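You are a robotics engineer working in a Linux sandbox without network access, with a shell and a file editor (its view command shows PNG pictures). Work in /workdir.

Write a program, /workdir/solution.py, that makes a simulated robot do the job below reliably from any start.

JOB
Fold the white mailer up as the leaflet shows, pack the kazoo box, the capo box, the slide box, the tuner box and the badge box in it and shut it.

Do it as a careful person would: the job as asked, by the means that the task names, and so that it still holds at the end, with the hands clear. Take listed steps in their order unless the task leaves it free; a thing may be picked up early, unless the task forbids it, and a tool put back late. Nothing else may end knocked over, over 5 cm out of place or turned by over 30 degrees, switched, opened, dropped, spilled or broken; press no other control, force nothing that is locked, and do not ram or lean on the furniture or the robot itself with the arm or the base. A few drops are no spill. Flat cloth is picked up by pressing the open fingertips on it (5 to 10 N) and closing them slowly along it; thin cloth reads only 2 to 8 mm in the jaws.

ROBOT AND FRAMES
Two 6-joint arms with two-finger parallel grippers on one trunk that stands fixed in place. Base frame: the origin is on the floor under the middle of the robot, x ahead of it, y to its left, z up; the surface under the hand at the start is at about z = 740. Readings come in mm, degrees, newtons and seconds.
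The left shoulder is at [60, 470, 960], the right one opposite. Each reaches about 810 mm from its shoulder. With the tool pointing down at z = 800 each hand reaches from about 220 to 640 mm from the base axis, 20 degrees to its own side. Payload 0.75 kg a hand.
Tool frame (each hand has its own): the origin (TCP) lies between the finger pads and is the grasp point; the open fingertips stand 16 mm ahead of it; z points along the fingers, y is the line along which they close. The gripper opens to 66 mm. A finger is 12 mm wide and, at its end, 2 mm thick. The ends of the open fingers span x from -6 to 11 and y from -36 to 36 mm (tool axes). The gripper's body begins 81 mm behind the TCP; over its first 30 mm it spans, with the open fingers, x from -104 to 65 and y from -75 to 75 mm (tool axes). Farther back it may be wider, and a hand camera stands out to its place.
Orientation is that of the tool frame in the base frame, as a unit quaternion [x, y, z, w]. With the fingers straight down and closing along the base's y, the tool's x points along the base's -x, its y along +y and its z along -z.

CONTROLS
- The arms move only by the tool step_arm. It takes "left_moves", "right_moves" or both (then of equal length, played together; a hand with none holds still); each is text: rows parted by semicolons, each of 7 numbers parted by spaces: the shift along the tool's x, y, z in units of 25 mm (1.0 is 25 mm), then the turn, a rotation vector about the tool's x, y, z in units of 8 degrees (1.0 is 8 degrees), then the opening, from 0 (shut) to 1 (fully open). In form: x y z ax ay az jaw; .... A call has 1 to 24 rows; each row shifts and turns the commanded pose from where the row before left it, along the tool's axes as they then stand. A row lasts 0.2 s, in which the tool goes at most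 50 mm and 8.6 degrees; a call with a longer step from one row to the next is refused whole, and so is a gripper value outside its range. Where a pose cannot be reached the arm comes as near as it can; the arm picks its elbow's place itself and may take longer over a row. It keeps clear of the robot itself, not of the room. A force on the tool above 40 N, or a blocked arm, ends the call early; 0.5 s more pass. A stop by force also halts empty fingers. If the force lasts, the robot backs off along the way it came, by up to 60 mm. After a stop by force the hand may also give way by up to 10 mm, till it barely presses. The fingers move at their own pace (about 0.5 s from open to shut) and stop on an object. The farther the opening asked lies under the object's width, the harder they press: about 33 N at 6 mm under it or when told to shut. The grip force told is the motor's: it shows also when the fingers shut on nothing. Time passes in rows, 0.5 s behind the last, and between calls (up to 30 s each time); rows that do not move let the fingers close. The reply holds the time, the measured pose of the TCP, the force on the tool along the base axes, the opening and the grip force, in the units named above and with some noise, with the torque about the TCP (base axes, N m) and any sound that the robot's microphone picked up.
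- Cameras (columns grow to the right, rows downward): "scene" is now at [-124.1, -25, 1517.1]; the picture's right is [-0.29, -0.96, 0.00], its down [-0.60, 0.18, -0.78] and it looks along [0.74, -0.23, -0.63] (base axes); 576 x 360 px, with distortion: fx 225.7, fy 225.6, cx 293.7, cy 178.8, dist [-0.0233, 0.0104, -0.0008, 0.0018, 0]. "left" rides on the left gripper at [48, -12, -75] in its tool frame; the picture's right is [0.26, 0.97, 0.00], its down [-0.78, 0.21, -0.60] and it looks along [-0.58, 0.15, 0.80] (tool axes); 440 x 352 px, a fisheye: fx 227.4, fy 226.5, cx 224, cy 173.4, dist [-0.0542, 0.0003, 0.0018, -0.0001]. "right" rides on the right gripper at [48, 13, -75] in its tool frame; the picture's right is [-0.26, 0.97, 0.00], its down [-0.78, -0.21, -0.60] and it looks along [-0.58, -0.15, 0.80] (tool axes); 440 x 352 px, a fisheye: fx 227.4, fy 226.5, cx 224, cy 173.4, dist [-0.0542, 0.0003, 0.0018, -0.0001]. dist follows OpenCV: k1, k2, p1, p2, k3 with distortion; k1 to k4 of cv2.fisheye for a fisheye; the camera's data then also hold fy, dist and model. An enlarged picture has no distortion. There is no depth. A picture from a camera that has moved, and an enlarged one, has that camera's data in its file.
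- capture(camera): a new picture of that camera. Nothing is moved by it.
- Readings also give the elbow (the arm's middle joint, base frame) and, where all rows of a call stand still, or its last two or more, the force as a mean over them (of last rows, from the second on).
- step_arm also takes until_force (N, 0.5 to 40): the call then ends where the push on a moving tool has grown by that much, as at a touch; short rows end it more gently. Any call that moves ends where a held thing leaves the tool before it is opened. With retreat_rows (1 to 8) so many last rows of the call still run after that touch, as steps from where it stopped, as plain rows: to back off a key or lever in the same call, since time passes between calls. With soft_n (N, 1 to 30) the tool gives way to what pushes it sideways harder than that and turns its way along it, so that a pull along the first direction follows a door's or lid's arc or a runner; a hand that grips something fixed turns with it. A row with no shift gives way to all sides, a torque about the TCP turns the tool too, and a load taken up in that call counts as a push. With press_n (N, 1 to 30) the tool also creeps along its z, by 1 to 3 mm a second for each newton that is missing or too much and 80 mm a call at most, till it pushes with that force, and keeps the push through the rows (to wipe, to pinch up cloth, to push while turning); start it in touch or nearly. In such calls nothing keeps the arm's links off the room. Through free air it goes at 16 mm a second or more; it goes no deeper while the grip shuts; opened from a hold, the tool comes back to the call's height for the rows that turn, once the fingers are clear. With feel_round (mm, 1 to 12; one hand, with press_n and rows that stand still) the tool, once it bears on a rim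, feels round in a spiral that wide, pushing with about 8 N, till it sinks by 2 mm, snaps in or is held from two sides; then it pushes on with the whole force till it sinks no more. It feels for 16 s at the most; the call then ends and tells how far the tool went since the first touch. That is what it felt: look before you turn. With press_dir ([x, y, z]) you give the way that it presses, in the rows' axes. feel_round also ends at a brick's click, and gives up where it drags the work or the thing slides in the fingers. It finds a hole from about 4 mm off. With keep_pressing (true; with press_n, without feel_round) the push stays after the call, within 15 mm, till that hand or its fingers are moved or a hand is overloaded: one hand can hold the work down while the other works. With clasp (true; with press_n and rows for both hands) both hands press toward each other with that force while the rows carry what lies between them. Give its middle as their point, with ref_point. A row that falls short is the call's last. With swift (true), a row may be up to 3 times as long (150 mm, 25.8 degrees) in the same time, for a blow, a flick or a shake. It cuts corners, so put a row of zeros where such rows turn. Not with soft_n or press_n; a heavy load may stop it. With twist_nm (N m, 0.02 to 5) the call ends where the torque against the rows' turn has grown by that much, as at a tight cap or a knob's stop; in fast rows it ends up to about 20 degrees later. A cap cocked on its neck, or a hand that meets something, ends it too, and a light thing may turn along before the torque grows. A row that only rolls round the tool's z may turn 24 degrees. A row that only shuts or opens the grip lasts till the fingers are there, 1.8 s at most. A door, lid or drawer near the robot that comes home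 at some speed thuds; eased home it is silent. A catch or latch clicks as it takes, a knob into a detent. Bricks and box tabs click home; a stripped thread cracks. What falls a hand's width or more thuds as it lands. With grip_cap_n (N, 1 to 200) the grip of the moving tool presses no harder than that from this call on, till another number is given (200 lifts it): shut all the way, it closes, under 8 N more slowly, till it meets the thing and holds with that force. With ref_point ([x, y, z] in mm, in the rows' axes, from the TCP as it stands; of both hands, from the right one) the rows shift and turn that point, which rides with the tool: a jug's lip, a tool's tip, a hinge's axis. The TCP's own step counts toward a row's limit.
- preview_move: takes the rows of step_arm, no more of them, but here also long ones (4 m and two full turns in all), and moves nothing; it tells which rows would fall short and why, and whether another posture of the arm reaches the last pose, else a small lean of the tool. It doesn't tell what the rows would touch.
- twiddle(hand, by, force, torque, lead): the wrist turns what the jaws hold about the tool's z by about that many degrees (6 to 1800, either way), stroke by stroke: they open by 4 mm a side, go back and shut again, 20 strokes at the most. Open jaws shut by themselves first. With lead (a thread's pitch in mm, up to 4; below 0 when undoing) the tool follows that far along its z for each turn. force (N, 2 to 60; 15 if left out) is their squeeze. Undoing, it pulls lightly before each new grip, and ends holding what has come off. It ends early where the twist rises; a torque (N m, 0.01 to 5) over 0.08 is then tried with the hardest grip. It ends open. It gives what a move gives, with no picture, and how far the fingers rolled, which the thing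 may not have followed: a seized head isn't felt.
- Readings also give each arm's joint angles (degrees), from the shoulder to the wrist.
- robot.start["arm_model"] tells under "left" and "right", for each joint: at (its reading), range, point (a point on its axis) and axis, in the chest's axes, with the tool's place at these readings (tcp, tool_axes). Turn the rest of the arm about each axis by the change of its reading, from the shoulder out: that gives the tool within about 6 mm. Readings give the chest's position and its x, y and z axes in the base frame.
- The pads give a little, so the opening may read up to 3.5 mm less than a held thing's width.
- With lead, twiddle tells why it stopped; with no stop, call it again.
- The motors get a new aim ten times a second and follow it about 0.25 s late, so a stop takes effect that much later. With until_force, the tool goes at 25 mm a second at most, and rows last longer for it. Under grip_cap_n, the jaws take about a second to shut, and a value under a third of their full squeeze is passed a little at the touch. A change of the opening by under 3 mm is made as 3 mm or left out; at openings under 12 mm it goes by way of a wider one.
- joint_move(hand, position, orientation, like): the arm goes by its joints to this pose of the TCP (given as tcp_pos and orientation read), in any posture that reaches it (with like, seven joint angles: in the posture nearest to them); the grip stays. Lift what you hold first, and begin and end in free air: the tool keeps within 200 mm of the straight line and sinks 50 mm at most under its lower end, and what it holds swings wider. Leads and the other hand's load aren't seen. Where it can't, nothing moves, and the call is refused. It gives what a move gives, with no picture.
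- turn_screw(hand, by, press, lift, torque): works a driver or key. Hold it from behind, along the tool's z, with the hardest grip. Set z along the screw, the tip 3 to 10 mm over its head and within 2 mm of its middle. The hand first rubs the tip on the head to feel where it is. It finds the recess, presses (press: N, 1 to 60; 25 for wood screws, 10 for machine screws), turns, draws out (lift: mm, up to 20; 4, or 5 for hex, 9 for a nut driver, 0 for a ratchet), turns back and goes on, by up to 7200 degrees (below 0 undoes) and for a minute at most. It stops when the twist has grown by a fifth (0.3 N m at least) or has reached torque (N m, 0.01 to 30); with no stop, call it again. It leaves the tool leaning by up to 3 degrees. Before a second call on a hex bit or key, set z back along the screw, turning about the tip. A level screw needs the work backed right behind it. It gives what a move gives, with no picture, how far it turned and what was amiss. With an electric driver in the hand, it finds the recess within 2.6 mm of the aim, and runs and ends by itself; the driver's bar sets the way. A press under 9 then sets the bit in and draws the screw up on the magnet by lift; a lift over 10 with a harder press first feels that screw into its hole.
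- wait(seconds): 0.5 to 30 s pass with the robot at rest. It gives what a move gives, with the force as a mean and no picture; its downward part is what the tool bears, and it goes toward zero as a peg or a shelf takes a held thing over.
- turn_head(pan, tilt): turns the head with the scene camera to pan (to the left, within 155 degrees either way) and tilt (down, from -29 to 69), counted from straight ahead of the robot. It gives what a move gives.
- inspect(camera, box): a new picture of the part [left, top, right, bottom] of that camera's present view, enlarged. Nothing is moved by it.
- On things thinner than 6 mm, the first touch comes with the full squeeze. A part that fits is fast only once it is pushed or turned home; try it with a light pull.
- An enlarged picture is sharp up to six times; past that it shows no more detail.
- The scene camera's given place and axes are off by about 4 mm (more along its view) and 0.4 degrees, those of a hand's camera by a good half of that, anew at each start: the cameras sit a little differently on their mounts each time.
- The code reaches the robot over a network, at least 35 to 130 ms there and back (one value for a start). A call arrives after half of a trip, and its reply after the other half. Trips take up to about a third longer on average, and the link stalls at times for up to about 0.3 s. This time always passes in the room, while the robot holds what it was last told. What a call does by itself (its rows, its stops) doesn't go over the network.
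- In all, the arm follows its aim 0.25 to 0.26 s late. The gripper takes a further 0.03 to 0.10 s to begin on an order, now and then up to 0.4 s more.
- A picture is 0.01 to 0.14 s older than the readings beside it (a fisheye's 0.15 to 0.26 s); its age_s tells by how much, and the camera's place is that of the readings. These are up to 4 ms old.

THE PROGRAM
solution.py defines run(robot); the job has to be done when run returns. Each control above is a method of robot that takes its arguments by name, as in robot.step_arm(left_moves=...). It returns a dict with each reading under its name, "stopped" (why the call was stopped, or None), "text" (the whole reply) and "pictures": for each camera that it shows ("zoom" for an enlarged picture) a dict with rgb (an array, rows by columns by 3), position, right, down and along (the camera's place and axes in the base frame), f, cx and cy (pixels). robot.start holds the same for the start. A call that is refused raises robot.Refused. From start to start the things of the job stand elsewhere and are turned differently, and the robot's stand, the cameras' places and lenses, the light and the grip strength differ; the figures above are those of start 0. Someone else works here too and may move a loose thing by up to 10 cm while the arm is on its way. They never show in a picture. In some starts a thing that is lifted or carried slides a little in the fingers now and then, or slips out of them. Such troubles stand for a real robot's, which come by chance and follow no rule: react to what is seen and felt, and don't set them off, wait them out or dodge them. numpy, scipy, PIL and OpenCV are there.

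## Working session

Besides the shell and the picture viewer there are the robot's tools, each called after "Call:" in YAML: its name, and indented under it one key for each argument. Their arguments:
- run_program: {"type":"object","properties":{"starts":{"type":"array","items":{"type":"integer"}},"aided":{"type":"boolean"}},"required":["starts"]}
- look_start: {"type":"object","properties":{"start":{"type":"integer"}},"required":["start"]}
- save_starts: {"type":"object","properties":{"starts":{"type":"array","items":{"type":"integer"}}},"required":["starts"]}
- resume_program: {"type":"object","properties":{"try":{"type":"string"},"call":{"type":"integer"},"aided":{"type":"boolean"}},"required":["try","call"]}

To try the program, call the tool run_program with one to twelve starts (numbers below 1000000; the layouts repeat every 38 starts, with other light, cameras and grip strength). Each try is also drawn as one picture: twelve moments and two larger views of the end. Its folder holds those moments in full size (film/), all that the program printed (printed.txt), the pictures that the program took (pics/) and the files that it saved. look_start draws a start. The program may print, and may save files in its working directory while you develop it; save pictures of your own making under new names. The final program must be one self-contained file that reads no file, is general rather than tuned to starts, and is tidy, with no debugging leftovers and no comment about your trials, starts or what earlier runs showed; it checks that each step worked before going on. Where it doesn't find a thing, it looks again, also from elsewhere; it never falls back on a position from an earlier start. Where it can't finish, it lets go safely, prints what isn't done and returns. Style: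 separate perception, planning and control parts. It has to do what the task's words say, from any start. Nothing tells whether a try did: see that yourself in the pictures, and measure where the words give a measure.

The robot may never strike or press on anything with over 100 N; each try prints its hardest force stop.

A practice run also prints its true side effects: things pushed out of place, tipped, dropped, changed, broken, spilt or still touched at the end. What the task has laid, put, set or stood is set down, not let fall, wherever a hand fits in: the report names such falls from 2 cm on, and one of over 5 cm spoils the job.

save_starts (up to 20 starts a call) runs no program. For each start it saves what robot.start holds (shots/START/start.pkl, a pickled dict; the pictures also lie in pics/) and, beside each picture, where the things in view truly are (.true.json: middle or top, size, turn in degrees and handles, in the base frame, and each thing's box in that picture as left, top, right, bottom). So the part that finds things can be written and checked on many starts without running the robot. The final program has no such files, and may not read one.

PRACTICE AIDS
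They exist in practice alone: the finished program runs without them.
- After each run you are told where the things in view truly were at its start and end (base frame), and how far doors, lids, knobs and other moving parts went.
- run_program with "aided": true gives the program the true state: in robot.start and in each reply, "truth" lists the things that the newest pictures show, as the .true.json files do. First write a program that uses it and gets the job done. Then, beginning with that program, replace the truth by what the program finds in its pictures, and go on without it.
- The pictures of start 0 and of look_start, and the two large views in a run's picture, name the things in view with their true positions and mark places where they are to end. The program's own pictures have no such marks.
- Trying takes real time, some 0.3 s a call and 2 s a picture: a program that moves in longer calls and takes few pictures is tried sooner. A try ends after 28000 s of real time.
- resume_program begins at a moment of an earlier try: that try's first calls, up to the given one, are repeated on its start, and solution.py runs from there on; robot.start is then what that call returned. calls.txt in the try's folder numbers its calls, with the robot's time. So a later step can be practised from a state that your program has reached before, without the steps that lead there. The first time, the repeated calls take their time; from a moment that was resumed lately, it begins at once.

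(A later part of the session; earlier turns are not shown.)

```bash
cd /workdir; ls; wc src/*.py dev/*.py tools/*.py; cat src/a_geometry.py src/b_arms.py src/c_mailer.py
```

```text
dev
pics
runs
shots
solution.py
src
start0
tools
view
   142    605   4375 src/a_geometry.py
   133    853   6390 src/b_arms.py
   125    780   6057 src/c_mailer.py
   301   1858  15339 src/d1_pictures.py
   118    722   6041 src/e1_room.py
   331   2012  14930 src/e2_strokes.py
   146    870   7201 src/e3_stations.py
   159    784   7693 src/f_control.py
    85    416   4319 src/g1_job.py
    36    247   1980 src/z_dev.py
    21     73    992 dev/arm0.py
    71    209   4166 dev/base.py
    45    117   2452 dev/fit0.py
    27    107   1739 dev/model.py
   289   1238  21052 dev/ops.py
   194    821  12111 dev/rig.py
    26     92   1808 tools/S.py
     8     41    470 tools/build.py
    15     38    808 tools/cal1.py
    38    117   2271 tools/cal2.py
    39    126   2338 tools/cal3.py
    21     71   1215 tools/col.py
    39    150   2284 tools/dry.py
    23     92   1373 tools/fake.py
    22     93   1188 tools/fr2.py
    28    152   1883 tools/fr3.py
    17     82   1103 tools/fr4.py
    14     93   1103 tools/fr5.py
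    19     70   1134 tools/geo.py
     2     10     71 tools/lib0.py
    14     69    871 tools/mont.py
    14     53    914 tools/plot.py
    27     53   1456 tools/rect.py
    25     87   1439 tools/stiff.py
     9     43    575 tools/summ.py
     6     27    402 tools/t1.py
     9     24    572 tools/t2.py
    10     27    361 tools/t3.py
    23     78   1320 tools/t4.py
    13     55    874 tools/t5.py
    18     69   1321 tools/t6.py
    18     68   1501 tools/t7.py
    22    100   2003 tools/t8.py
    22     81   1471 tools/t9.py
    12     37    709 tools/top.py
  2776  13810 151675 total
"""Fold a roll-end mailer from its flat blank, pack five small boxes in it and shut it.

The file has five parts: models (geometry, arms, mailer), perception, planning, control and the job.
Units are millimetres, degrees and newtons. A pose is a 4 x 4 matrix; most functions also take stacks.
"""
import itertools
import re
from dataclasses import dataclass, field

import cv2
import numpy as np
from scipy import ndimage
from scipy.spatial import cKDTree
from scipy.spatial.transform import Rotation

TABLE = 740.0
LEFT, RIGHT = 'left', 'right'
X, Y, Z = np.eye(3)


class Setback(Exception):
    """A step went wrong in a way that a fresh look and another attempt may mend."""


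class GiveUp(Exception):
    """The job cannot be carried on."""


# ======================================================================================================
# Models: geometry
# ======================================================================================================

def sind(angle):
    return np.sin(np.radians(angle))


def cosd(angle):
    return np.cos(np.radians(angle))


def atand(y, x):
    return np.degrees(np.arctan2(y, x))


def wrap(angle, period=360):
    return (angle + period / 2) % period - period / 2


def norm(v):
    return np.linalg.norm(v, axis=-1)


def unit(v):
    v = np.asarray(v, float)
    return v / (norm(v)[..., None] + 1e-12)


def span(first, last, step):
    """Evenly spaced values from first to last, at most step apart."""
    return np.linspace(first, last, int(np.ceil(abs(last - first) / step - 1e-9)) + 1)


def grid(*axes):
    """All combinations of the given values, one per row."""
    return np.stack(np.meshgrid(*axes, indexing='ij'), -1).reshape(-1, len(axes)).astype(float)


def spin(axis, angle):
    """Rotation matrices about the x (0), y (1) or z (2) axis."""
    i, j = (axis + 1) % 3, (axis + 2) % 3
    R = np.zeros(np.shape(angle) + (3, 3))
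    R[..., axis, axis] = 1
    R[..., i, i] = R[..., j, j] = cosd(angle)
    R[..., j, i] = sind(angle)
    R[..., i, j] = -R[..., j, i]
    return R


def turn(vector):
    return Rotation.from_rotvec(vector, degrees=True).as_matrix()


def turn_vector(pose):
    return Rotation.from_matrix(pose[..., :3, :3]).as_rotvec(degrees=True)


def frame(R=np.eye(3), p=(0, 0, 0)):
    p = np.asarray(p, float)
    T = np.zeros(np.broadcast_shapes(R.shape[:-2], p.shape[:-1]) + (4, 4))
    T[..., :3, :3], T[..., :3, 3], T[..., 3, 3] = R, p, 1
    return T


def shift(x=0.0, y=0.0, z=0.0):
    return frame(p=(x, y, z))


def nudge(six):
    """The pose of a small shift (first three numbers) and rotation vector (last three)."""
    return frame(turn(six[..., 3:6]), six[..., :3])


def lying(place, z=TABLE):
    """The pose of a thing that lies level at place = (x, y, yaw)."""
    place = np.asarray(place, float)
    return frame(spin(2, place[..., 2]), place * [1, 1, 0] + Z * z)


def inverse(T):
    R = np.swapaxes(T[..., :3, :3], -1, -2)
    return frame(R, -(R @ T[..., :3, 3:])[..., 0])


def apply(T, points):
    points = np.asarray(points, float)
    if points.ndim == 1:
        return T[..., :3, :3] @ points + T[..., :3, 3]
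    return points @ np.swapaxes(T[..., :3, :3], -1, -2) + T[..., None, :3, 3]


def glide(start, goals, step, angle=6.0):
    """Poses along straight lines from start through the goals, with bounded shifts and turns."""
    poses = []
    for goal in goals:
        move, twist = goal[:3, 3] - start[:3, 3], turn_vector(inverse(start) @ goal)
        count = int(max(norm(move) / step, norm(twist) / angle)) + 1
        parts = np.arange(1, count + 1)[:, None] / count
        poses += list(frame(start[:3, :3] @ turn(parts * twist), start[:3, 3] + parts * move))
        start = goal
    return np.array(poses)


def robust_fit(residuals, spread, softness, start=None, rounds=4):
    """Parameters, a priori zero give or take spread, that explain the residuals in spite of outliers."""
    spread = np.asarray(spread, float)
    x = np.zeros(len(spread)) if start is None else np.array(start, float)
    for _ in range(rounds):
        e = residuals(x)
        J = np.stack([(residuals(x + d) - e) / 0.01 for d in np.eye(len(x)) * 0.01], 1)
        weight = 1 / (softness ** 2 + e ** 2) / 4
        x -= np.linalg.solve(J.T @ (J * weight[:, None]) + np.diag(spread ** -2), J.T @ (e * weight) + x / spread ** 2)
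    return x
# ======================================================================================================
# Models: the arms
# ======================================================================================================

SIDE = {LEFT: -1, RIGHT: 1}
SHOULDER = {hand: np.array([60.0, -470 * side, 960]) for hand, side in SIDE.items()}
UPPER_ARM, FOREARM, HAND = np.array([60.0, 0, 300]), 300.0, 200.0
JOINT_LOW = np.array([-175, -104, 2, -175, -105, -175.0])
JOINT_HIGH = np.array([175, 70, 178, 175, 126, 175.0])
FULL_OPENING = 66.0
TIP = np.array([2.5, 0, 16])                      # between the fingertips, tool frame
TRUNK_FRONT = 184.0                               # the hands stay ahead of this

# Corners of the gripper's body, and spheres (x, y, z, radius) that cover it.
HAND_CORNERS = np.vstack([grid((-19, 21), (-75, 75), (-72, -97)), grid([-104], (-22, 22), (-95, -118)),
                          grid([65], (-22, 22), (-72, -88)), grid((-35, 35), (-35, 35), (-130, -200))])
HAND_SPHERES = np.vstack([grid([1], (-54, -27, 0, 27, 54), [-84], [23]), grid([0], [0], (-130, -165, -200), [36]),
                          [[46, 0, -80, 24], [-78, 0, -105, 28], [-45, 0, -100, 22]]])
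FOREARM_SPHERES = np.linspace(0.2, 1, 5)          # shares of the way from wrist to elbow

# The soft joints: give under gravity (deg per N m), under a push (N m per deg), and their dead band (deg).
SAG = np.array([0, 0.175, 0.1, 0.5, 0.3, 0])
STIFFNESS = np.array([2.9, 4.4, 5.0, 1.0, 2.3, 0.45])
DEAD_BAND = np.array([0.155, 0.55, 0.45, 0.18, 0.28, 0.19])
DEAD_BAND_PER_LOAD = np.array([0, 0.42, 0, 0, 0, 0])


def links(hand, q):
    """Elbow, wrist and the orientations of the six links."""
    signs = (SIDE[hand], 1, 1, SIDE[hand], 1, SIDE[hand])
    turns = [spin(axis, sign * q[..., i]) for i, (axis, sign) in enumerate(zip((2, 1, 1, 2, 1, 2), signs))]
    R = list(itertools.accumulate(turns, np.matmul))
    elbow = SHOULDER[hand] + R[1] @ UPPER_ARM
    return elbow, elbow + R[2][..., 2] * FOREARM, R


def tool_pose(hand, q):
    _, wrist, R = links(hand, q)
    return frame(R[5], wrist + R[5][..., 2] * HAND)


def joint_angles(hand, T):
    """Inverse kinematics with the elbow up and the wrist bent forward; NaN where out of reach."""
    w = T[..., :3, 3] - T[..., :3, 2] * HAND - SHOULDER[hand]
    upper, crook = norm(UPPER_ARM), atand(UPPER_ARM[0], UPPER_ARM[2])
    with np.errstate(invalid='ignore'):
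        bend = np.degrees(np.arccos((norm(w) ** 2 - upper ** 2 - FOREARM ** 2) / (2 * upper * FOREARM)))
    pan = atand(w[..., 1], w[..., 0])
    lift = atand(norm(w[..., :2]), w[..., 2]) - atand(FOREARM * sind(bend), upper + FOREARM * cosd(bend))
    M = np.swapaxes(spin(2, pan) @ spin(1, lift + bend), -1, -2) @ T[..., :3, :3]
    side = SIDE[hand]
    return np.stack([side * pan, lift - crook, bend + crook, side * atand(M[..., 1, 2], M[..., 0, 2]),
                     atand(norm(M[..., :2, 2]), M[..., 2, 2]), side * atand(M[..., 2, 1], -M[..., 2, 0])], -1)


def joint_axes(hand, q):
    """A point on each joint's axis, and its direction."""
    elbow, wrist, R = links(hand, q)
    side, shoulder = SIDE[hand], SHOULDER[hand]
    return (np.array([shoulder, shoulder, elbow, wrist, wrist, wrist]),
            np.array([side * Z, R[0][:, 1], R[0][:, 1], side * R[2][:, 2], R[3][:, 1], side * R[5][:, 2]]))


def joint_torques(hand, q, point, force):
    """Torques (N m) about the six axes of a force that acts at a point."""
    origins, axes = joint_axes(hand, q)
    return (np.cross(point - origins, force) * axes).sum(1) / 1000


def gravity_torques(hand, q):
    elbow, wrist, R = links(hand, q)
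    masses = ((2, 0.79, SHOULDER[hand] + R[1] @ [20, 0, 205]), (3, 0.74, elbow + 0.6 * (wrist - elbow)),
              (6, 0.95, wrist + R[5][:, 2] * 90))
    return sum(joint_torques(hand, q, centre, -9.81 * mass * Z) * (np.arange(6) < borne_by)
               for borne_by, mass, centre in masses)


def finger_spheres(opening):
    return np.array([[2.5, side * (opening / 2 + out), z, radius] for side in (-1, 1)
                     for out, z, radius in ((1, 10, 6), (3, -10, 10), (7, -35, 15), (10, -60, 19))])


def arm_spheres(hand, q, opening):
    """Centres and radii of spheres that cover fingers, gripper and forearm."""
    elbow, wrist, _ = links(hand, q)
    spheres = np.vstack([finger_spheres(opening), HAND_SPHERES])
    forearm = wrist[..., None, :] + (elbow - wrist)[..., None, :] * FOREARM_SPHERES[:, None]
    centres = np.concatenate([apply(tool_pose(hand, q), spheres[:, :3]), forearm], -2)
    return centres, np.r_[spheres[:, 3], [40] * len(FOREARM_SPHERES)]


def pointing(point, along, closing, part=TIP):
    """The tool pose that puts a part of the hand at a point, with given finger and closing directions."""
    along = unit(along)
    closing = unit(closing - along * np.dot(closing, along))
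    R = np.stack([np.cross(closing, along), closing, along], 1)
    return frame(R, point - R @ part)


def fingertip(side, opening):
    return TIP + Y * side * (opening / 2 + 0.5)


@dataclass
class Kinematics:
    """One arm's map between joint readings and where its tool really is."""
    hand: str
    offsets: np.ndarray = field(default_factory=lambda: np.zeros(6))
    displacement: np.ndarray = field(default_factory=lambda: np.zeros(3))

    def pose(self, q):
        return shift(*self.displacement) @ tool_pose(self.hand, q + self.offsets)

    def joints(self, T):
        return joint_angles(self.hand, shift(*-self.displacement) @ T) - self.offsets

    def spheres(self, q, opening):
        centres, radii = arm_spheres(self.hand, q + self.offsets, opening)
        return centres + self.displacement, radii


def read_pose(reply, hand):
    return frame(Rotation.from_quat(reply[hand + '_orientation']).as_matrix(), reply[hand + '_tcp_pos'])


def read_joints(reply, hand):
    """The joint readings, sharpened with the finer digits of the pose reading."""
    q = np.delete(np.array(reply[hand + '_joint angles'], float), 2)
    read, model = read_pose(reply, hand), tool_pose(hand, q)
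    origins, axes = joint_axes(hand, q)
    rates = np.vstack([np.radians(np.cross(axes, model[:3, 3] - origins).T) / 0.25, axes.T / 0.06, np.eye(6) / 0.05])
    gaps = np.r_[(read - model)[:3, 3] / 0.25, turn_vector(read @ inverse(model)) / 0.06, np.zeros(6)]
    return q + np.linalg.lstsq(rates, gaps, rcond=None)[0]
# ======================================================================================================
# Models: the mailer and the things to pack
# ======================================================================================================
# The mailer's frame lies under the middle of its base; y runs from the front wall to the lid, and the
# "near" side wall is at +x. Panels are described where they lie in the flat blank.

CARD = 3.0
SIDE_X, EAR_Y, WING_X = 106.5, 88.2, 101.0
FRONT_Y, TOP_Y, INNER_Y, BACK_Y, LID_Y, FLAP_Y = -91.7, -144.7, -151.5, 91.6, 144.6, 317.6
SIDE_LENGTH, WING_LENGTH, FLAP_LENGTH, ROLL_LENGTH = 52.3, 45.0, 46.0, 58.0
SIDES = {'near': 1, 'far': -1}


@dataclass
class Panel:
    parent: str
    hinge: tuple            # a point on the hinge
    outward: tuple          # from the parent into this panel
    outline: list


def mirrored(half):
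    return half + [(-x, y) for x, y in half[::-1]]


def make_panels():
    panels = {
        'base': Panel('', (0, 0), (0, 0), mirrored([(SIDE_X, FRONT_Y), (SIDE_X, BACK_Y)])),
        'front wall': Panel('base', (0, FRONT_Y), (0, -1), mirrored([(SIDE_X, FRONT_Y), (SIDE_X, TOP_Y)])),
        'wall top': Panel('front wall', (0, TOP_Y), (0, -1), mirrored([(102.8, TOP_Y), (102.8, INNER_Y)])),
        'inner wall': Panel('wall top', (0, INNER_Y), (0, -1), mirrored(
            [(102.6, INNER_Y), (99.7, -202.5), (76.2, -202.5), (73.3, -205.5), (43, -205.5), (40.3, -202.5)])),
        'back wall': Panel('base', (0, BACK_Y), (0, 1), mirrored([(106, BACK_Y), (106, LID_Y)])),
        'lid': Panel('back wall', (0, LID_Y), (0, 1), mirrored([(WING_X, LID_Y), (WING_X, FLAP_Y)])),
        'flap': Panel('lid', (0, FLAP_Y), (0, 1), mirrored([(96.6, FLAP_Y), (85, FLAP_Y + FLAP_LENGTH)]))}
    wall = [(SIDE_X, -EAR_Y), (SIDE_X + SIDE_LENGTH, -EAR_Y), (SIDE_X + SIDE_LENGTH, EAR_Y), (SIDE_X, EAR_Y)]
    ear = [(109.7, EAR_Y), (156.8, EAR_Y), (156.8, 128), (146.5, 147.8), (109.7, 147.8)]
    wing = [(WING_X, 151.5), (110, 153.5), (118, 159), (128, 169), (138, 184), (146, 201), (146, 294.5), (WING_X, 312.5)]
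    for side, s in SIDES.items():
        panels[f'{side} wall'] = Panel('base', (s * SIDE_X, 0), (s, 0), [(s * x, y) for x, y in wall])
        panels[f'{side} wing'] = Panel('lid', (s * WING_X, 245), (s, 0), [(s * x, y) for x, y in wing])
        for end, e in (('front', -1), ('back', 1)):
            panels[f'{side} {end} ear'] = Panel(f'{side} wall', (s * 133, e * EAR_Y), (0, e),
                                                [(s * x, e * y) for x, y in ear])
    return panels


PANELS = make_panels()
BLANK_OUTLINE = mirrored([
    (40.3, -202.5), (43, -205.5), (73.3, -205.5), (76.2, -202.5), (99.7, -202.5), (102.8, -146), (107, -146),
    (109.7, -147.8), (146.5, -147.8), (156.8, -128), (156.8, -88.7), (158.8, -88.7), (158.8, 88.7), (156.8, 88.7),
    (156.8, 128), (146.5, 147.8), (109.7, 147.8), (106, 145.5), (102.5, 145.5), (102.5, 151.5), (110, 153.5),
    (118, 159), (128, 169), (138, 184), (146, 201), (146, 294.5), (102.5, 312), (102.5, 318.5), (96.3, 319.5),
    (85, 363.5)])


def rim_samples(outline, step, shortest=12):
    """Points along the longer edges of a polygon in the plane z = 0, and the outward normals there."""
    corners = np.array(outline, float)
    sense = np.sign(cv2.contourArea(corners.astype(np.float32), oriented=True))
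    points, normals = [], []
    for a, b in zip(corners, np.roll(corners, -1, 0)):
        length, along = norm(b - a), unit(b - a)
        if length >= shortest:
            for s in span(3, length - 3, step):
                points.append([*(a + along * s), 0])
                normals.append([sense * along[1], -sense * along[0], 0])
    return np.array(points).reshape(-1, 3), np.array(normals).reshape(-1, 3)


def folded(name, angles):
    """Takes a panel's flat coordinates to the mailer's frame, with the hinges at the given angles."""
    panel = PANELS[name]
    if not panel.parent:
        return np.eye(4)
    (ox, oy), pivot, angle = panel.outward, np.array([*panel.hinge, CARD / 2]), angles.get(name, 0.0)
    R = spin(0, oy * angle) if oy else spin(1, -ox * angle)
    return folded(panel.parent, angles) @ frame(R, pivot - R @ pivot)


def hinge_frame(name):
    """A frame under a hinge of the flat blank: x points inward, y along the hinge and z up."""
    inward = -np.array([*PANELS[name].outward, 0.0])
    return frame(np.stack([inward, np.cross(Z, inward), Z], 1), [*PANELS[name].hinge, 0])


def face_samples(outline, step=14):
    corners = np.array(outline, np.float32)
    inside = [p for p in grid(*[span(low, high, step) for low, high in zip(corners.min(0), corners.max(0))])
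              if cv2.pointPolygonTest(corners, tuple(p), True) > -1]
    return np.c_[np.vstack([corners, inside]), np.full(len(corners) + len(inside), CARD / 2)]


FACE_SAMPLES = {name: face_samples(panel.outline) for name, panel in PANELS.items()}


def shell(angles, rims_only=False):
    """Points all over the card, or along the panels' rims alone, in the mailer's frame."""
    return np.vstack([apply(folded(name, angles), rim_samples(panel.outline, 45, 6)[0] if rims_only
                            else FACE_SAMPLES[name]) for name, panel in PANELS.items()])


@dataclass
class Mailer:
    place: np.ndarray       # x, y, yaw
    angles: dict = field(default_factory=lambda: {name: 0.0 for name in PANELS if name != 'base'})

    @property
    def pose(self):
        return lying(self.place)


@dataclass
class Item:
    name: str
    size: tuple
    hue: float              # degrees on the colour circle
    slot: tuple             # where it goes in the mailer, its long side along y


ITEMS = [Item('kazoo box', (100, 28, 22), 25, (-68, 5)), Item('capo box', (80, 40, 20), 175, (-4, 32)),
         Item('slide box', (66, 26, 24), 265, (62, 38)), Item('tuner box', (46, 40, 22), 357, (62, -32)),
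         Item('badge box', (42, 42, 18), 340, (-4, -38))]
BOARD_HEIGHT = 9.0
LEAFLET_FACE = np.array([(-210, -96, 0), (210, -96, 0), (210, 45, 265), (-210, 45, 265.0)])
```

```bash
cd /workdir; cat src/e1_room.py src/e2_strokes.py src/e3_stations.py
```

```text
# ======================================================================================================
# Planning: room to move
# ======================================================================================================

BOARD_WITH_ITEMS, CLOTH_HEIGHT = 35.0, 55.0
PARKED = {hand: pointing(np.array([285, -540 * side, 1045.0]), -Z, Y) for hand, side in SIDE.items()}


class Room:
    """Distances to what must not be touched: the robot's trunk, the leaflet and the things on the table."""

    def __init__(self, survey=None):
        x, y = np.meshgrid(MAP_X, MAP_Y, indexing='ij')
        heights, self.table = np.zeros(x.shape), np.ones(x.shape, bool)
        if survey:
            self.table = survey.table
            heights[survey.clutter] = CLOTH_HEIGHT
            heights[survey.board] = BOARD_WITH_ITEMS
            across, back, _ = apply(inverse(lying(survey.leaflet)), np.dstack([x, y, x * 0])).transpose(2, 0, 1)
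            (_, foot, _), _, (half, ridge, top), _ = LEAFLET_FACE
            easel = (np.abs(across) < half + 5) & (back > foot - 5) & (back < -foot)
            heights[easel] = np.interp(back, [foot - 10, ridge], [0, top])[easel]
        levels = np.arange(0, 400, CELL)
        taken = (levels < heights[..., None]) | ((x < TRUNK_FRONT)[..., None] & (levels > 25))
        self.distances = (ndimage.distance_transform_edt(~taken) - ndimage.distance_transform_edt(taken)) * CELL
        self.insets = (ndimage.distance_transform_edt(self.table) - ndimage.distance_transform_edt(~self.table)) * CELL

    @staticmethod
    def look_up(values, points):
        cells = (np.nan_to_num(points) - [MAP_X[0], MAP_Y[0], TABLE]) / CELL + 0.5
        return values[tuple(np.clip(cells[..., i], 0, n - 1).astype(np.int32) for i, n in enumerate(values.shape))]

    def clearance(self, points):
        return self.look_up(self.distances, points) - CELL / 2

    def inset(self, points):
        """How far points lie within the table's edge."""
        return self.look_up(self.insets, points) - CELL / 2


def joint_path(arm, poses):
    """Joint readings along a path of poses, without jumps of the wrist."""
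    return np.unwrap(arm.joints(poses), period=360, axis=-2)


def joint_leeway(q):
    """How far a posture is from the joints' ends, from a stretched elbow and from a straight wrist."""
    ends = np.minimum(q - JOINT_LOW, JOINT_HIGH - 3 - q).min(-1)
    return np.nan_to_num(np.minimum(ends, np.minimum((q[..., 2] - 27) * 0.7, q[..., 4] - 12)), nan=-50)


def ease(arm, room, paths):
    """The least leeway along paths (..., n, 4, 4), in degrees of the joints and half millimetres of room."""
    spheres = np.vstack([HAND_SPHERES, [[*TIP - 5 * Z, 5], [0, 0, -35, 22]]])
    free = (room.clearance(apply(paths, spheres[:, :3])) - spheres[:, 3]).min(-1) / 2
    return np.minimum(joint_leeway(joint_path(arm, paths)), free).min(-1)


def plan_travel(arm, room, start, goal, opening, obstacles):
    """A joint path between two postures that keeps off the table, the room and the obstacle points."""
    tree = cKDTree(obstacles)

    def clearances(path):
        centres, radii = arm.spheres(path, opening)
        fixed = np.minimum(room.clearance(centres), centres[..., 2] - TABLE) - radii
        return np.minimum(fixed[:, :-len(FOREARM_SPHERES)].min(1), (tree.query(centres)[0] - radii).min(1))

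    def through(postures):
        return np.vstack([start] + [np.linspace(a, b, int(np.abs(b - a).max() / 2.5) + 2)[1:]
                                    for a, b in zip([start] + postures, postures)])

    def raised(q, height):
        pose = arm.pose(q)
        inward = unit((SHOULDER[arm.hand] + 150 * X - pose[:3, 3]) * [1, 1, 0])
        options = arm.joints(np.array([shift(*(height * Z + pull * inward)) @ pose for pull in (0, 30, 60, 100)]))
        return list(options[joint_leeway(options) > 0][:1])

    routes = [[]] + [raised(start, up) + raised(goal, down) for up, down in
                     ((0, 50), (50, 0), (50, 50), (110, 110), (0, 170), (170, 0), (170, 170), (240, 240))]
    routes += [raised(start, up) + [arm.joints(PARKED[arm.hand])] + raised(goal, up) for up in (0, 80, 170)]
    best = (-np.inf, None)
    for route in routes:
        path = through(route + [goal])
        free = clearances(path)
        steps = np.arange(len(path))
        wanted = np.minimum(np.minimum(free[0] + 2 * steps, free[-1] + 2 * steps[::-1]) - 4, 22)
        spare = (free - wanted).min()
        if spare >= 0:
            return path[::-2][::-1]
        if spare > best[0]:
            best = spare, path
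    if best[0] < -15:
        raise Setback(f'no free way for the {arm.hand} hand')
    return best[1]


def plan_calibration(arm, room, blank, mount, count):
    """Postures, as unlike each other as may be, from which the hand camera sees much of the blank."""
    rng = np.random.default_rng(0)
    n = 6000
    tilt = spin(2, rng.uniform(-180, 180, n))
    R = tilt @ spin(0, rng.uniform(0, 55, n)) @ np.swapaxes(tilt, 1, 2) @ spin(2, rng.uniform(-180, 180, n)) @ spin(1, 180)
    tips = apply(blank, rng.uniform((-200, -450, 55), (200, 300, 150), (n, 3)))
    poses = frame(R, tips - R @ TIP)
    rim = apply(inverse(poses @ mount), apply(blank, BLANK_RIM[::3]))
    seen = (np.abs(rim[..., 0]) < 1.1 * rim[..., 2]) & (rim[..., 1] > -0.8 * rim[..., 2]) & (rim[..., 1] < 0.3 * rim[..., 2])
    worth = (seen * np.minimum(300 / norm(rim), 1)).mean(1)
    usable = (ease(arm, room, poses[:, None]) > 14) & (apply(poses, HAND_CORNERS)[..., 2].min(1) > TABLE + 50)
    order = np.argsort(-worth * usable)[:max(min(np.sum(usable & (worth > 0.3)), 500), min(usable.sum(), 60))]
    postures = arm.joints(poses[order])
    scaled = postures / (postures.std(0) + 1e-6)
    chosen = [0]
    while len(chosen) < count:
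        chosen.append(int(norm(scaled[:, None] - scaled[chosen]).min(1).argmax()))
    tour = [chosen.pop(0)]
    while chosen:
        tour.append(chosen.pop(int(np.abs(postures[chosen] - postures[tour[-1]]).max(1).argmin())))
    return postures[tour]
# ======================================================================================================
# Planning: the strokes of the hands, in the mailer's frame
# ======================================================================================================

AMPLE = 12.0        # leeway beyond which a place or variant is no better


def leaning(angle, toward):
    """A finger direction that is turned from straight down toward a level direction."""
    return toward * sind(angle) - Z * cosd(angle)


class Stroke:
    """One hand's way of doing one thing to the mailer. It has variants, of which the first are preferred."""
    hand, variants = RIGHT, [1, -1]
    base, variant = np.eye(4), None

    def keys(self):
        """Poses that outline the stroke."""
        raise NotImplementedError

    def merits(self, arms, room, poses):
        """The leeway of each variant for each pose of the mailer."""
        self.base, paths = np.eye(4), []
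        for self.variant in self.variants:
            paths.append(self.keys())
        paths = np.array(paths)
        grazing = apply(paths, HAND_CORNERS)[..., 2].min((1, 2)) < 2
        leeway = in_batches(lambda some: ease(arms[self.hand], room, some[:, None, None] @ paths), poses, 200)
        return np.minimum(leeway, AMPLE) - 100 * grazing - 0.4 * np.arange(len(paths)) / 2

    def bind(self, arms, room, pose):
        """Picks the best variant, and from now on gives poses in the base frame."""
        merits = self.merits(arms, room, pose[None])[0]
        self.base, self.variant = pose, self.variants[merits.argmax()]
        return self


class Straddle(Stroke):
    """One finger pins the card inside a hinge while the other takes the panel by its edge and folds it.

    A low panel is lifted by leaning the hand with the edge stuck to the outer finger; a steep one is pushed over.
    The path is a list of (lean, opening). In a section across the hinge, u runs inward from it.
    """
    variants = [(sign, roll) for roll in (0, 8, -8, 16, -16, 24, -24) for sign in (1, -1)]
    FLAT, STEEP, LANDING_LEAN = 7, 43, -6.5

    def __init__(self, crease, angle):
        self.hinge, self.length, self.angle = hinge_frame(crease.panel), crease.length, angle
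        self.flat, self.lifting = angle < self.FLAT, angle < self.STEEP
        self.pin = min(64 + self.edge(angle)[0], self.length + 9)
        if self.lifting:
            self.pin = min(self.pin - 2.5, crease.widest_pin)
            self.path = self.lifting_path(crease.first_lean if self.flat else crease.lean)
        else:
            self.path = self.pushing_path(crease.overbend)

    def edge(self, angle, face=-1):
        """The section point of the panel's free edge, on its outer (-1) or inner (1) face."""
        return np.array([-self.length * cosd(angle) + face * CARD / 2 * sind(angle),
                         CARD / 2 + self.length * sind(angle) + face * CARD / 2 * cosd(angle)])

    def lifting_path(self, last_lean):
        lean = np.arange(0, last_lean + 0.1, 1.5)
        height = max(self.length * sind(self.angle) - CARD, 0)
        u, z = self.pin + height * sind(lean), CARD / 2 + height * cosd(lean)
        along = z * sind(lean) - u * cosd(lean)
        opening = np.sqrt(np.maximum(along ** 2 - u ** 2 - z ** 2 + self.length ** 2, 0)) - along - 0.087 * height
        return list(zip(lean, np.minimum(opening, FULL_OPENING)))

    def pushing_path(self, last_angle):
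        path, pin, radius = [], np.array([self.pin, CARD]), min(0.62 * self.length, 0.75 * self.pin)

        def from_finger(point, lean):
            return (point - pin) @ [-cosd(lean), sind(lean)], (point - pin) @ [sind(lean), cosd(lean)]

        def gap(angle, lean):
            across, up = from_finger(self.edge(angle, 1), lean)
            return across + 0.087 * up

        for angle in np.arange(self.angle, last_angle + 0.1, 3.0):
            outward = -np.array([sind(angle), cosd(angle)])
            touch = np.array([-radius * cosd(angle), CARD / 2 + radius * sind(angle)]) + CARD / 2 * outward - pin
            lean = np.clip(min((angle - max(self.angle, 60)) * 0.8, atand(touch[1], -touch[0])), 0, 46)
            while angle > 120 and gap(angle, lean) < 2 and lean < 46:
                lean += 0.5
            if angle > 120 and gap(angle, lean) < 0:
                break
            across, up = from_finger(self.edge(angle), lean)
            opening = across - 0.087 * max(up, 0) if angle - lean < 95 else (
                (CARD / 2 - outward @ [self.pin, CARD / 2]) / (outward @ [-cosd(lean), sind(lean)]))
            path.append((lean, min(opening, FULL_OPENING)))
        return path

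    def pad(self, opening):
        """The part of the inner finger that bears on the card."""
        sign, roll = self.variant
        return fingertip(sign, opening) - 6 * np.sign(roll) * X

    def at(self, lean=0.0, opening=FULL_OPENING, z=1.0, back=0.0):
        sign, roll = self.variant
        R = pointing(np.zeros(3), leaning(lean, -X), sign * X)[:3, :3] @ spin(1, roll)
        return self.base @ self.hinge @ frame(R, np.array([self.pin - back, 0, z]) - R @ self.pad(opening))

    def clear_path(self):
        """The path, as far as the gripper's body stays off the table."""
        return [step for step in self.path if apply(self.at(*step), HAND_CORNERS)[:, 2].min() > self.base[2, 3] + 5]

    def keys(self):
        steps = [step for step in self.path if step[0] < 47]
        first = self.LANDING_LEAN if self.flat else 0
        return [self.at(first, z=85), self.at(first, z=4)] + [self.at(*steps[i]) for i in (len(steps) // 2, -1)]


class EarRoll(Stroke):
    """Pinches an ear from above and swings it far in, past where it is to rest."""
    OVERBEND, RADIUS, DEPTH, WALL = 158, 42, 13, 83

    def __init__(self, side, end, angles):
        self.name, self.wall, self.side, self.end = f'{side} {end} ear', f'{side} wall', SIDES[side], -1 if end == 'front' else 1
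        self.angle = angles[self.name]
        held = np.array([self.side * (156.8 - self.DEPTH / 2), self.end * (EAR_Y + self.RADIUS), CARD / 2])
        drawn = apply(folded(self.name, angles), held) - apply(folded(self.name, {**angles, self.wall: self.WALL}), held)
        self.drawn = shift(*drawn[:2])

    def at(self, angle, depth=DEPTH):
        point = np.array([self.side * (156.8 - depth), self.end * (EAR_Y + self.RADIUS), CARD / 2])
        return (self.base @ self.drawn @ folded(self.name, {self.wall: self.WALL, self.name: angle})
                @ pointing(point, -self.side * X, self.variant * Z))

    def keys(self):
        return [self.at(self.angle, -50)] + [self.at(a) for a in np.linspace(self.angle, self.OVERBEND, 5)]


class WallGrip(Stroke):
    """Pinches a side wall from above, to hold or to move the whole mailer."""
    DEPTH = 23

    def __init__(self, side, y, angle, variants, stations=(np.eye(4),)):
        self.name, self.side, self.y, self.angle = f'{side} wall', SIDES[side], y, angle
        self.variants, self.stations = variants, stations

    def at(self, angle=None, depth=DEPTH, moved=np.eye(4)):
        sign, lean = self.variant
        point = np.array([self.side * (SIDE_X + SIDE_LENGTH - depth), self.y, CARD / 2])
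        return (self.base @ moved @ folded(self.name, {self.name: self.angle if angle is None else angle})
                @ pointing(point, -self.side * X * cosd(lean) - Y * sind(lean), sign * Z))

    def keys(self):
        return ([self.at(depth=-55), self.at()] + [self.at(91, moved=moved) for moved in self.stations]
                + [self.at(91, -55, self.stations[-1])])


class Drag(Stroke):
    """Slides the flat blank with shut fingertips pressed on its base."""
    variants = [(heading, lean) for lean in (0, 25, -25) for heading in (0, 90, 180, 270)]

    def __init__(self, move):
        self.move = move

    def at(self, share, z):
        heading, lean = self.variant
        R = spin(2, heading)
        return self.base @ pointing(self.move * share + [0, 20, z], leaning(lean, R @ X), R @ Y)

    def keys(self):
        return [self.at(0, 80), self.at(0, 4), self.at(0.5, 4), self.at(1, 4), self.at(1, 80)]


class FrontRoll(Stroke):
    """The shut left fingers get under the creased end, lift the front wall and push the inner wall over it.

    Meanwhile the right hand may slide the tray toward the left arm. Steps are (u, z, share of the slide).
    """
    hand, variants = LEFT, [1]
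    ALONG, LEAN = 72, 33

    def __init__(self, crease, slide):
        self.slide = slide
        end_u, end_z = -53 - 61 * cosd(crease), CARD / 2 + 61 * sind(crease)
        touch = end_u - 5 + (end_z - 11.3) * 0.445
        self.approach = [(-135, 100, 0), (-130, 40, 0), (touch - 15, 9, 0)]
        self.lift = [(touch + 3, 9, 0), (touch + 11, 22, 0)] + self.arc(22, 82)
        self.erect = self.arc(92, 102) + self.over(135, 155)
        self.turn_in = self.over(165, 215)
        self.leave = [(15, 72, 1), (-60, 120, 1)]

    @staticmethod
    def arc(first, last):
        angle = np.arange(first, last + 1, 10)
        radius = np.interp(angle, [20, 35, 50, 75, 100], [92, 83, 78, 78, 86])
        return list(zip(-radius * cosd(angle), CARD / 2 + radius * sind(angle), np.interp(angle, [32, 62, 82], [0, 0.6, 1])))

    @staticmethod
    def over(first, last):
        return [(3 - 40 * cosd(a) - 4 * sind(a), 57 + 40 * sind(a) - 4 * cosd(a), 1) for a in range(first, last + 1, 10)]

    def moved(self, share):
        return shift(y=-self.slide * share)

    def at(self, u, z, share):
        return (self.base @ self.moved(share) @ hinge_frame('front wall')
                @ pointing(np.array([u, -self.ALONG, z]), leaning(self.LEAN, X), Y))

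    def keys(self):
        return [self.at(*step) for step in self.approach + self.lift[3::2] + self.turn_in[1::2]]


class TuckIn(Stroke):
    """Straddles the front wall and draws the inner wall down against it. Steps are (u, z, lean, opening)."""
    variants = [-1]
    ALONG = -50
    HOVER = [(75, 115, 25, 66), (49, 75, 25, 66)]
    LAND = [(48, 50, 25, 66), (47, 40, 25, 66), (44, 31, 22, 66)]
    DRAW = [(44, 31, 22, 66), (37, 21, 15, 54), (27, 13, 10, 36), (18, 10, 5, 20), (9, 10, 0, 9)]

    def __init__(self, slide=0):
        self.moved = shift(y=-slide)

    def at(self, u, z, lean, opening):
        return self.base @ self.moved @ hinge_frame('front wall') @ pointing(
            np.array([u, -self.ALONG, z]), leaning(lean, -X), self.variant * X, fingertip(self.variant, opening))

    def keys(self):
        return [self.at(*step) for step in self.HOVER + self.DRAW[::2]] + [self.at(25, 100, 0, 44)]


class Latch(Stroke):
    """Squeezes the double front wall and rocks it, which drops its tabs into their slots."""
    variants = [-1, 1]

    def __init__(self, along=0):
        self.along = along

    def at(self, z, lean=0):
        return self.base @ hinge_frame('front wall') @ pointing(
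            np.array([3.4, -self.along, z]), leaning(lean, -X), self.variant * X)

    def keys(self):
        return [self.at(100), self.at(9), self.at(9, 20)]


class Clamp(Stroke):
    """The left hand holds the tray down by its near wall."""
    hand, variants = LEFT, [1]

    def at(self, depth, back=0):
        return self.base @ pointing(np.array([SIDE_X, -35 - back, 53.5 - depth]), leaning(42, Y), X)

    def keys(self):
        return [self.at(-70, 30), self.at(20), self.at(-40, 120)]


class EarFlatten(Stroke):
    """Sweeps a back ear flat against its side wall, so that it springs back to a right angle."""
    variants = [-1]
    OVERBEND = 184

    def __init__(self, side, angle):
        self.side, self.name, self.wall, self.angle = SIDES[side], f'{side} back ear', f'{side} wall', angle

    def at(self, angle, up=0):
        point = apply(folded(self.name, {self.wall: 89, self.name: angle}), [self.side * 156.8, EAR_Y + 40, -8])
        return self.base @ pointing(point + up * Z, leaning(15, -Y), self.variant * X, TIP - 18 * Z)

    def keys(self):
        return [self.at(self.angle - 16, 70)] + [self.at(a) for a in np.linspace(self.angle - 16, self.OVERBEND, 3)]


class LidLift(Stroke):
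    """Pinches the tuck flap and swings the lid up by it, which creases the back wall."""
    variants = [(sign, lean) for lean in (0, 15, 30, 40) for sign in (1, -1)]
    TOP, RELEASE = 95, 33

    def __init__(self, angles):
        self.flap, self.start = angles['flap'], angles['back wall']

    def at(self, angle, depth=18):
        sign, lean = self.variant
        angles = {'back wall': min(angle, 90), 'lid': max(angle - 90, 0), 'flap': self.flap - 12 * min(angle / 70, 1)}
        tension = folded('back wall', {'back wall': angle})[:3, 1] * 2 * min(angle / 20, 1)
        return self.base @ shift(*tension) @ folded('flap', angles) @ pointing(
            np.array([0, FLAP_Y + FLAP_LENGTH - depth, CARD / 2]), -X * sind(lean) - Y * cosd(lean), sign * Z)

    def keys(self):
        return [self.at(0, -55)] + [self.at(a) for a in (0, 25, 50, 75, self.TOP + 3)]


class LidPush(Stroke):
    """The shut right fingers push the lid over from behind.

    Steps are (back wall angle, lid angle, distance along the lid, lean of the hand, distance off the lid).
    """
    variants = [-1]
    SWEEP = [[(50, 4, 145, 66), (62, 6, 140, 62), (80, 8, 120, 60)], [(88, 14, 70, 58), (91, 28, 60, 45)],
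             [(92, 50, 60, 25)], [(91, 60, 80, 12), (91, 65, 100, 10)]]

    def at(self, wall, lid, distance, lean, off=0):
        point = apply(folded('lid', {'back wall': wall, 'lid': lid}), [0, LID_Y + distance, -off])
        return self.base @ pointing(point, leaning(lean, -Y), -X, TIP + 5 * X)

    def approach(self, wall, lid):
        lean = np.interp(wall + lid, [35, 90, 140], [70, 60, 25])
        return [shift(z=70) @ self.at(wall, lid, 260, lean, 25), self.at(wall, lid, 215, lean, 30),
                self.at(wall, lid, 145, lean, 15)]

    def keys(self):
        return self.approach(30, 0) + [self.at(*part[-1]) for part in self.SWEEP] + [self.at(91, 90, 100, 5)]


class FlapTuck(Stroke):
    """The shut left fingers first back up the tray, then push the tuck flap in behind the front wall."""
    hand, variants = LEFT, [1]

    def stop(self, y, z):
        return self.base @ pointing(np.array([20, y, z]), leaning(48, Y), X, TIP + 3 * X)

    def at(self, lid, distance, below):
        point = apply(folded('lid', {'back wall': 89, 'lid': lid}), [20, LID_Y + distance, CARD / 2 + below])
        return self.base @ pointing(point, leaning(52, Y), X)

    def keys(self):
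        return [self.stop(-150, 110), self.stop(-95, 30), self.stop(-150, 50), self.at(65, 163, 29), self.at(81, 169, 17)]


class Packing(Stroke):
    """Stands for putting things anywhere in the tray."""

    def keys(self):
        return [self.base @ pointing(np.array([x, y, z]), -Z, self.variant * X)
                for x, y in ((-68, 5), (62, -32), (62, 38)) for z in (9, 85)]
# ======================================================================================================
# Planning: where the mailer has to lie for each step
# ======================================================================================================

@dataclass
class Crease:
    """How a panel is folded by straddling its hinge."""
    panel: str
    length: float
    enough: float           # rest angle to reach
    overbend: float         # angle to which it is pushed for that
    squeeze: float          # N on the edge while lifting
    press: float            # N on the pinning finger
    first_lean: float = 33
    lean: float = 52
    widest_pin: float = 14


CREASES = {crease.panel: crease for crease in (
    [Crease(f'{side} wall', SIDE_LENGTH, 72, 175, 10, 20) for side in SIDES]
    + [Crease(f'{side} wing', WING_LENGTH, 86, 172, 7.5, 18) for side in SIDES]
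    + [Crease('flap', FLAP_LENGTH, 66, 140, 10, 18), Crease('wall top', 56, 18, 0, 7.5, 21, 45, 45, 5.5)])}
SLIDES = (0, 45, 90)
FOOTING = np.array([(x, y, 0) for x in (-90, 90) for y in (-80, 200)], float)


def roll_strokes(angles, slide):
    grip = WallGrip('near', 55, min(angles['near wall'] - 3, 75), [(1, 25)], [np.eye(4), shift(y=-slide)])
    return [grip, FrontRoll(angles['wall top'] + angles['inner wall'], slide), TuckIn(slide)]


@dataclass
class Task:
    """What a step asks of the mailer's place."""
    ways: list              # alternatives, each a list of strokes
    footing: np.ndarray = field(default_factory=lambda: FOOTING)    # points that need the table under them

    def way_merits(self, arms, room, places):
        poses = lying(places)
        return np.array([np.min([stroke.merits(arms, room, poses).max(1) for stroke in way], 0) - 0.5 * i
                         for i, way in enumerate(self.ways)])

    def leeway(self, arms, room, places, angles):
        """The leeway of hands and card at each place."""
        leeway = np.minimum(card_leeway(room, places, angles), room.inset(apply(lying(places), self.footing)).min(1) / 2)
        hopeful = leeway > -3
        if hopeful.any():
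            leeway[hopeful] = np.minimum(leeway[hopeful], self.way_merits(arms, room, places[hopeful]).max(0))
        return leeway


def card_leeway(room, places, angles):
    rims = shell(angles, rims_only=True)
    return in_batches(lambda some: room.clearance(apply(lying(some), rims)).min(1), places) / 2


def folding_task(name, angles):
    crease, now = CREASES[name], angles[name]
    stages = [now] + [angle for angle in (30, 55, 74) if now + 5 < angle < crease.enough + 4]
    outer_finger = apply(hinge_frame(name), [[-crease.length - 8, along, 0] for along in (-10, 10)])
    return Task([[Straddle(crease, angle) for angle in stages]],
                np.vstack([FOOTING, outer_finger]) if now < Straddle.FLAT else FOOTING)


def task_for(step, angles):
    if step in CREASES:
        return folding_task(step, angles)
    if step.endswith('ear'):
        return Task([[EarRoll(*step.split()[:2], angles)]])
    if step == 'front wall':
        return Task([roll_strokes(angles, slide) for slide in SLIDES])
    if step == 'latch':
        return Task([[Latch()]])
    closing = [LidPush(), FlapTuck()]
    if step == 'back wall':
        return Task([[Clamp(), LidLift(angles), Packing()] + [EarFlatten(side, 70) for side in SIDES] + closing])
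    return Task([closing])


# The steps in their order, with the angles at which each leaves the card.
AGENDA = {
    'near wall': {'near wall': 75}, 'far wall': {'far wall': 75},
    'far front ear': {'far front ear': 75}, 'far back ear': {'far back ear': 75},
    'near front ear': {'near front ear': 75}, 'near back ear': {'near back ear': 75},
    'wall top': {'wall top': 22},
    'front wall': {'front wall': 90, 'wall top': 72, 'inner wall': 108, 'near wall': 89, 'far wall': 89,
                   'near front ear': 90, 'far front ear': 90},
    'latch': {'wall top': 80, 'inner wall': 100},
    'far wing': {'far wing': 90}, 'near wing': {'near wing': 90}, 'flap': {'flap': 70},
    'back wall': {'back wall': 30, 'flap': 66, 'near back ear': 90, 'far back ear': 90},
    'lid': {'back wall': 89, 'lid': 92, 'flap': 88}}


class StationPlanner:
    """Chooses places for the mailer that suit a step, and as many of the following steps as may be."""
    PLACES = grid(span(290, 560, 15), span(-540, -90, 15), span(160, 214, 6))
    ENOUGH, GOOD = 1.0, 6.0

    def __init__(self, arms, room):
        self.arms, self.room, self.tables = arms, room, {}

    def suits(self, step, mailer):
        return task_for(step, mailer.angles).leeway(self.arms, self.room, mailer.place[None], mailer.angles)[0]

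    def outlook(self, step, angles):
        """For every place, how many of the following steps could be done there too."""
        angles, count, still = dict(angles), 0, 1.0
        for name in list(AGENDA)[list(AGENDA).index(step):]:
            if name != step:
                if name not in self.tables:
                    self.tables[name] = task_for(name, angles).leeway(self.arms, self.room, self.PLACES, angles)
                still = np.minimum(still, np.clip(self.tables[name] / self.GOOD, 0, 1))
                count = count + still
            angles.update(AGENDA[name])
        return count

    def way_is_free(self, mailer, places):
        leeway = card_leeway(self.room, places, mailer.angles)
        return leeway.min() >= min(leeway[0] - 1.5, 1)

    def mover(self, mailer, place):
        """A bound stroke that takes the mailer to a place, and its leeway."""
        places = np.linspace(mailer.place, place, 9)
        if not self.way_is_free(mailer, places):
            return None, -np.inf
        moves = inverse(mailer.pose) @ lying(places)
        strokes = [WallGrip(side, y, min(mailer.angles[f'{side} wall'] + 6, 89), variants, moves[::2])
                   for side in SIDES if mailer.angles[f'{side} wall'] > 55 for y in (15, -15)
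                   for variants in [[(sign, lean) for lean in (0, 15, -15, 30, -30) for sign in (1, -1)]]]
        strokes = strokes or [Drag(moves[-1][:3, 3])]
        merits = [stroke.merits(self.arms, self.room, mailer.pose[None]).max() - 0.3 * i for i, stroke in enumerate(strokes)]
        return strokes[np.argmax(merits)].bind(self.arms, self.room, mailer.pose), max(merits)

    def next_move(self, step, mailer):
        """The best reachable place for a step, as (worth, place, stroke that gets there), or None."""
        can_turn = max(mailer.angles[f'{side} wall'] for side in SIDES) > 55
        places = self.PLACES if can_turn else np.unique(self.PLACES * [1, 1, 0] + Z * mailer.place[2], axis=0)
        leeway = task_for(step, mailer.angles).leeway(self.arms, self.room, places, mailer.angles)
        worth = 2 * np.minimum(leeway, self.GOOD) + 0.3 * leeway - 0.008 * norm((places - mailer.place) * [1, 1, 2])
        worth += self.outlook(step, mailer.angles) if can_turn else 0
        for i in np.argsort(-worth)[:150]:
            if leeway[i] > -2:
                stroke, merit = self.mover(mailer, places[i])
                if merit > 0:
                    return worth[i], places[i], stroke
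        return None
```

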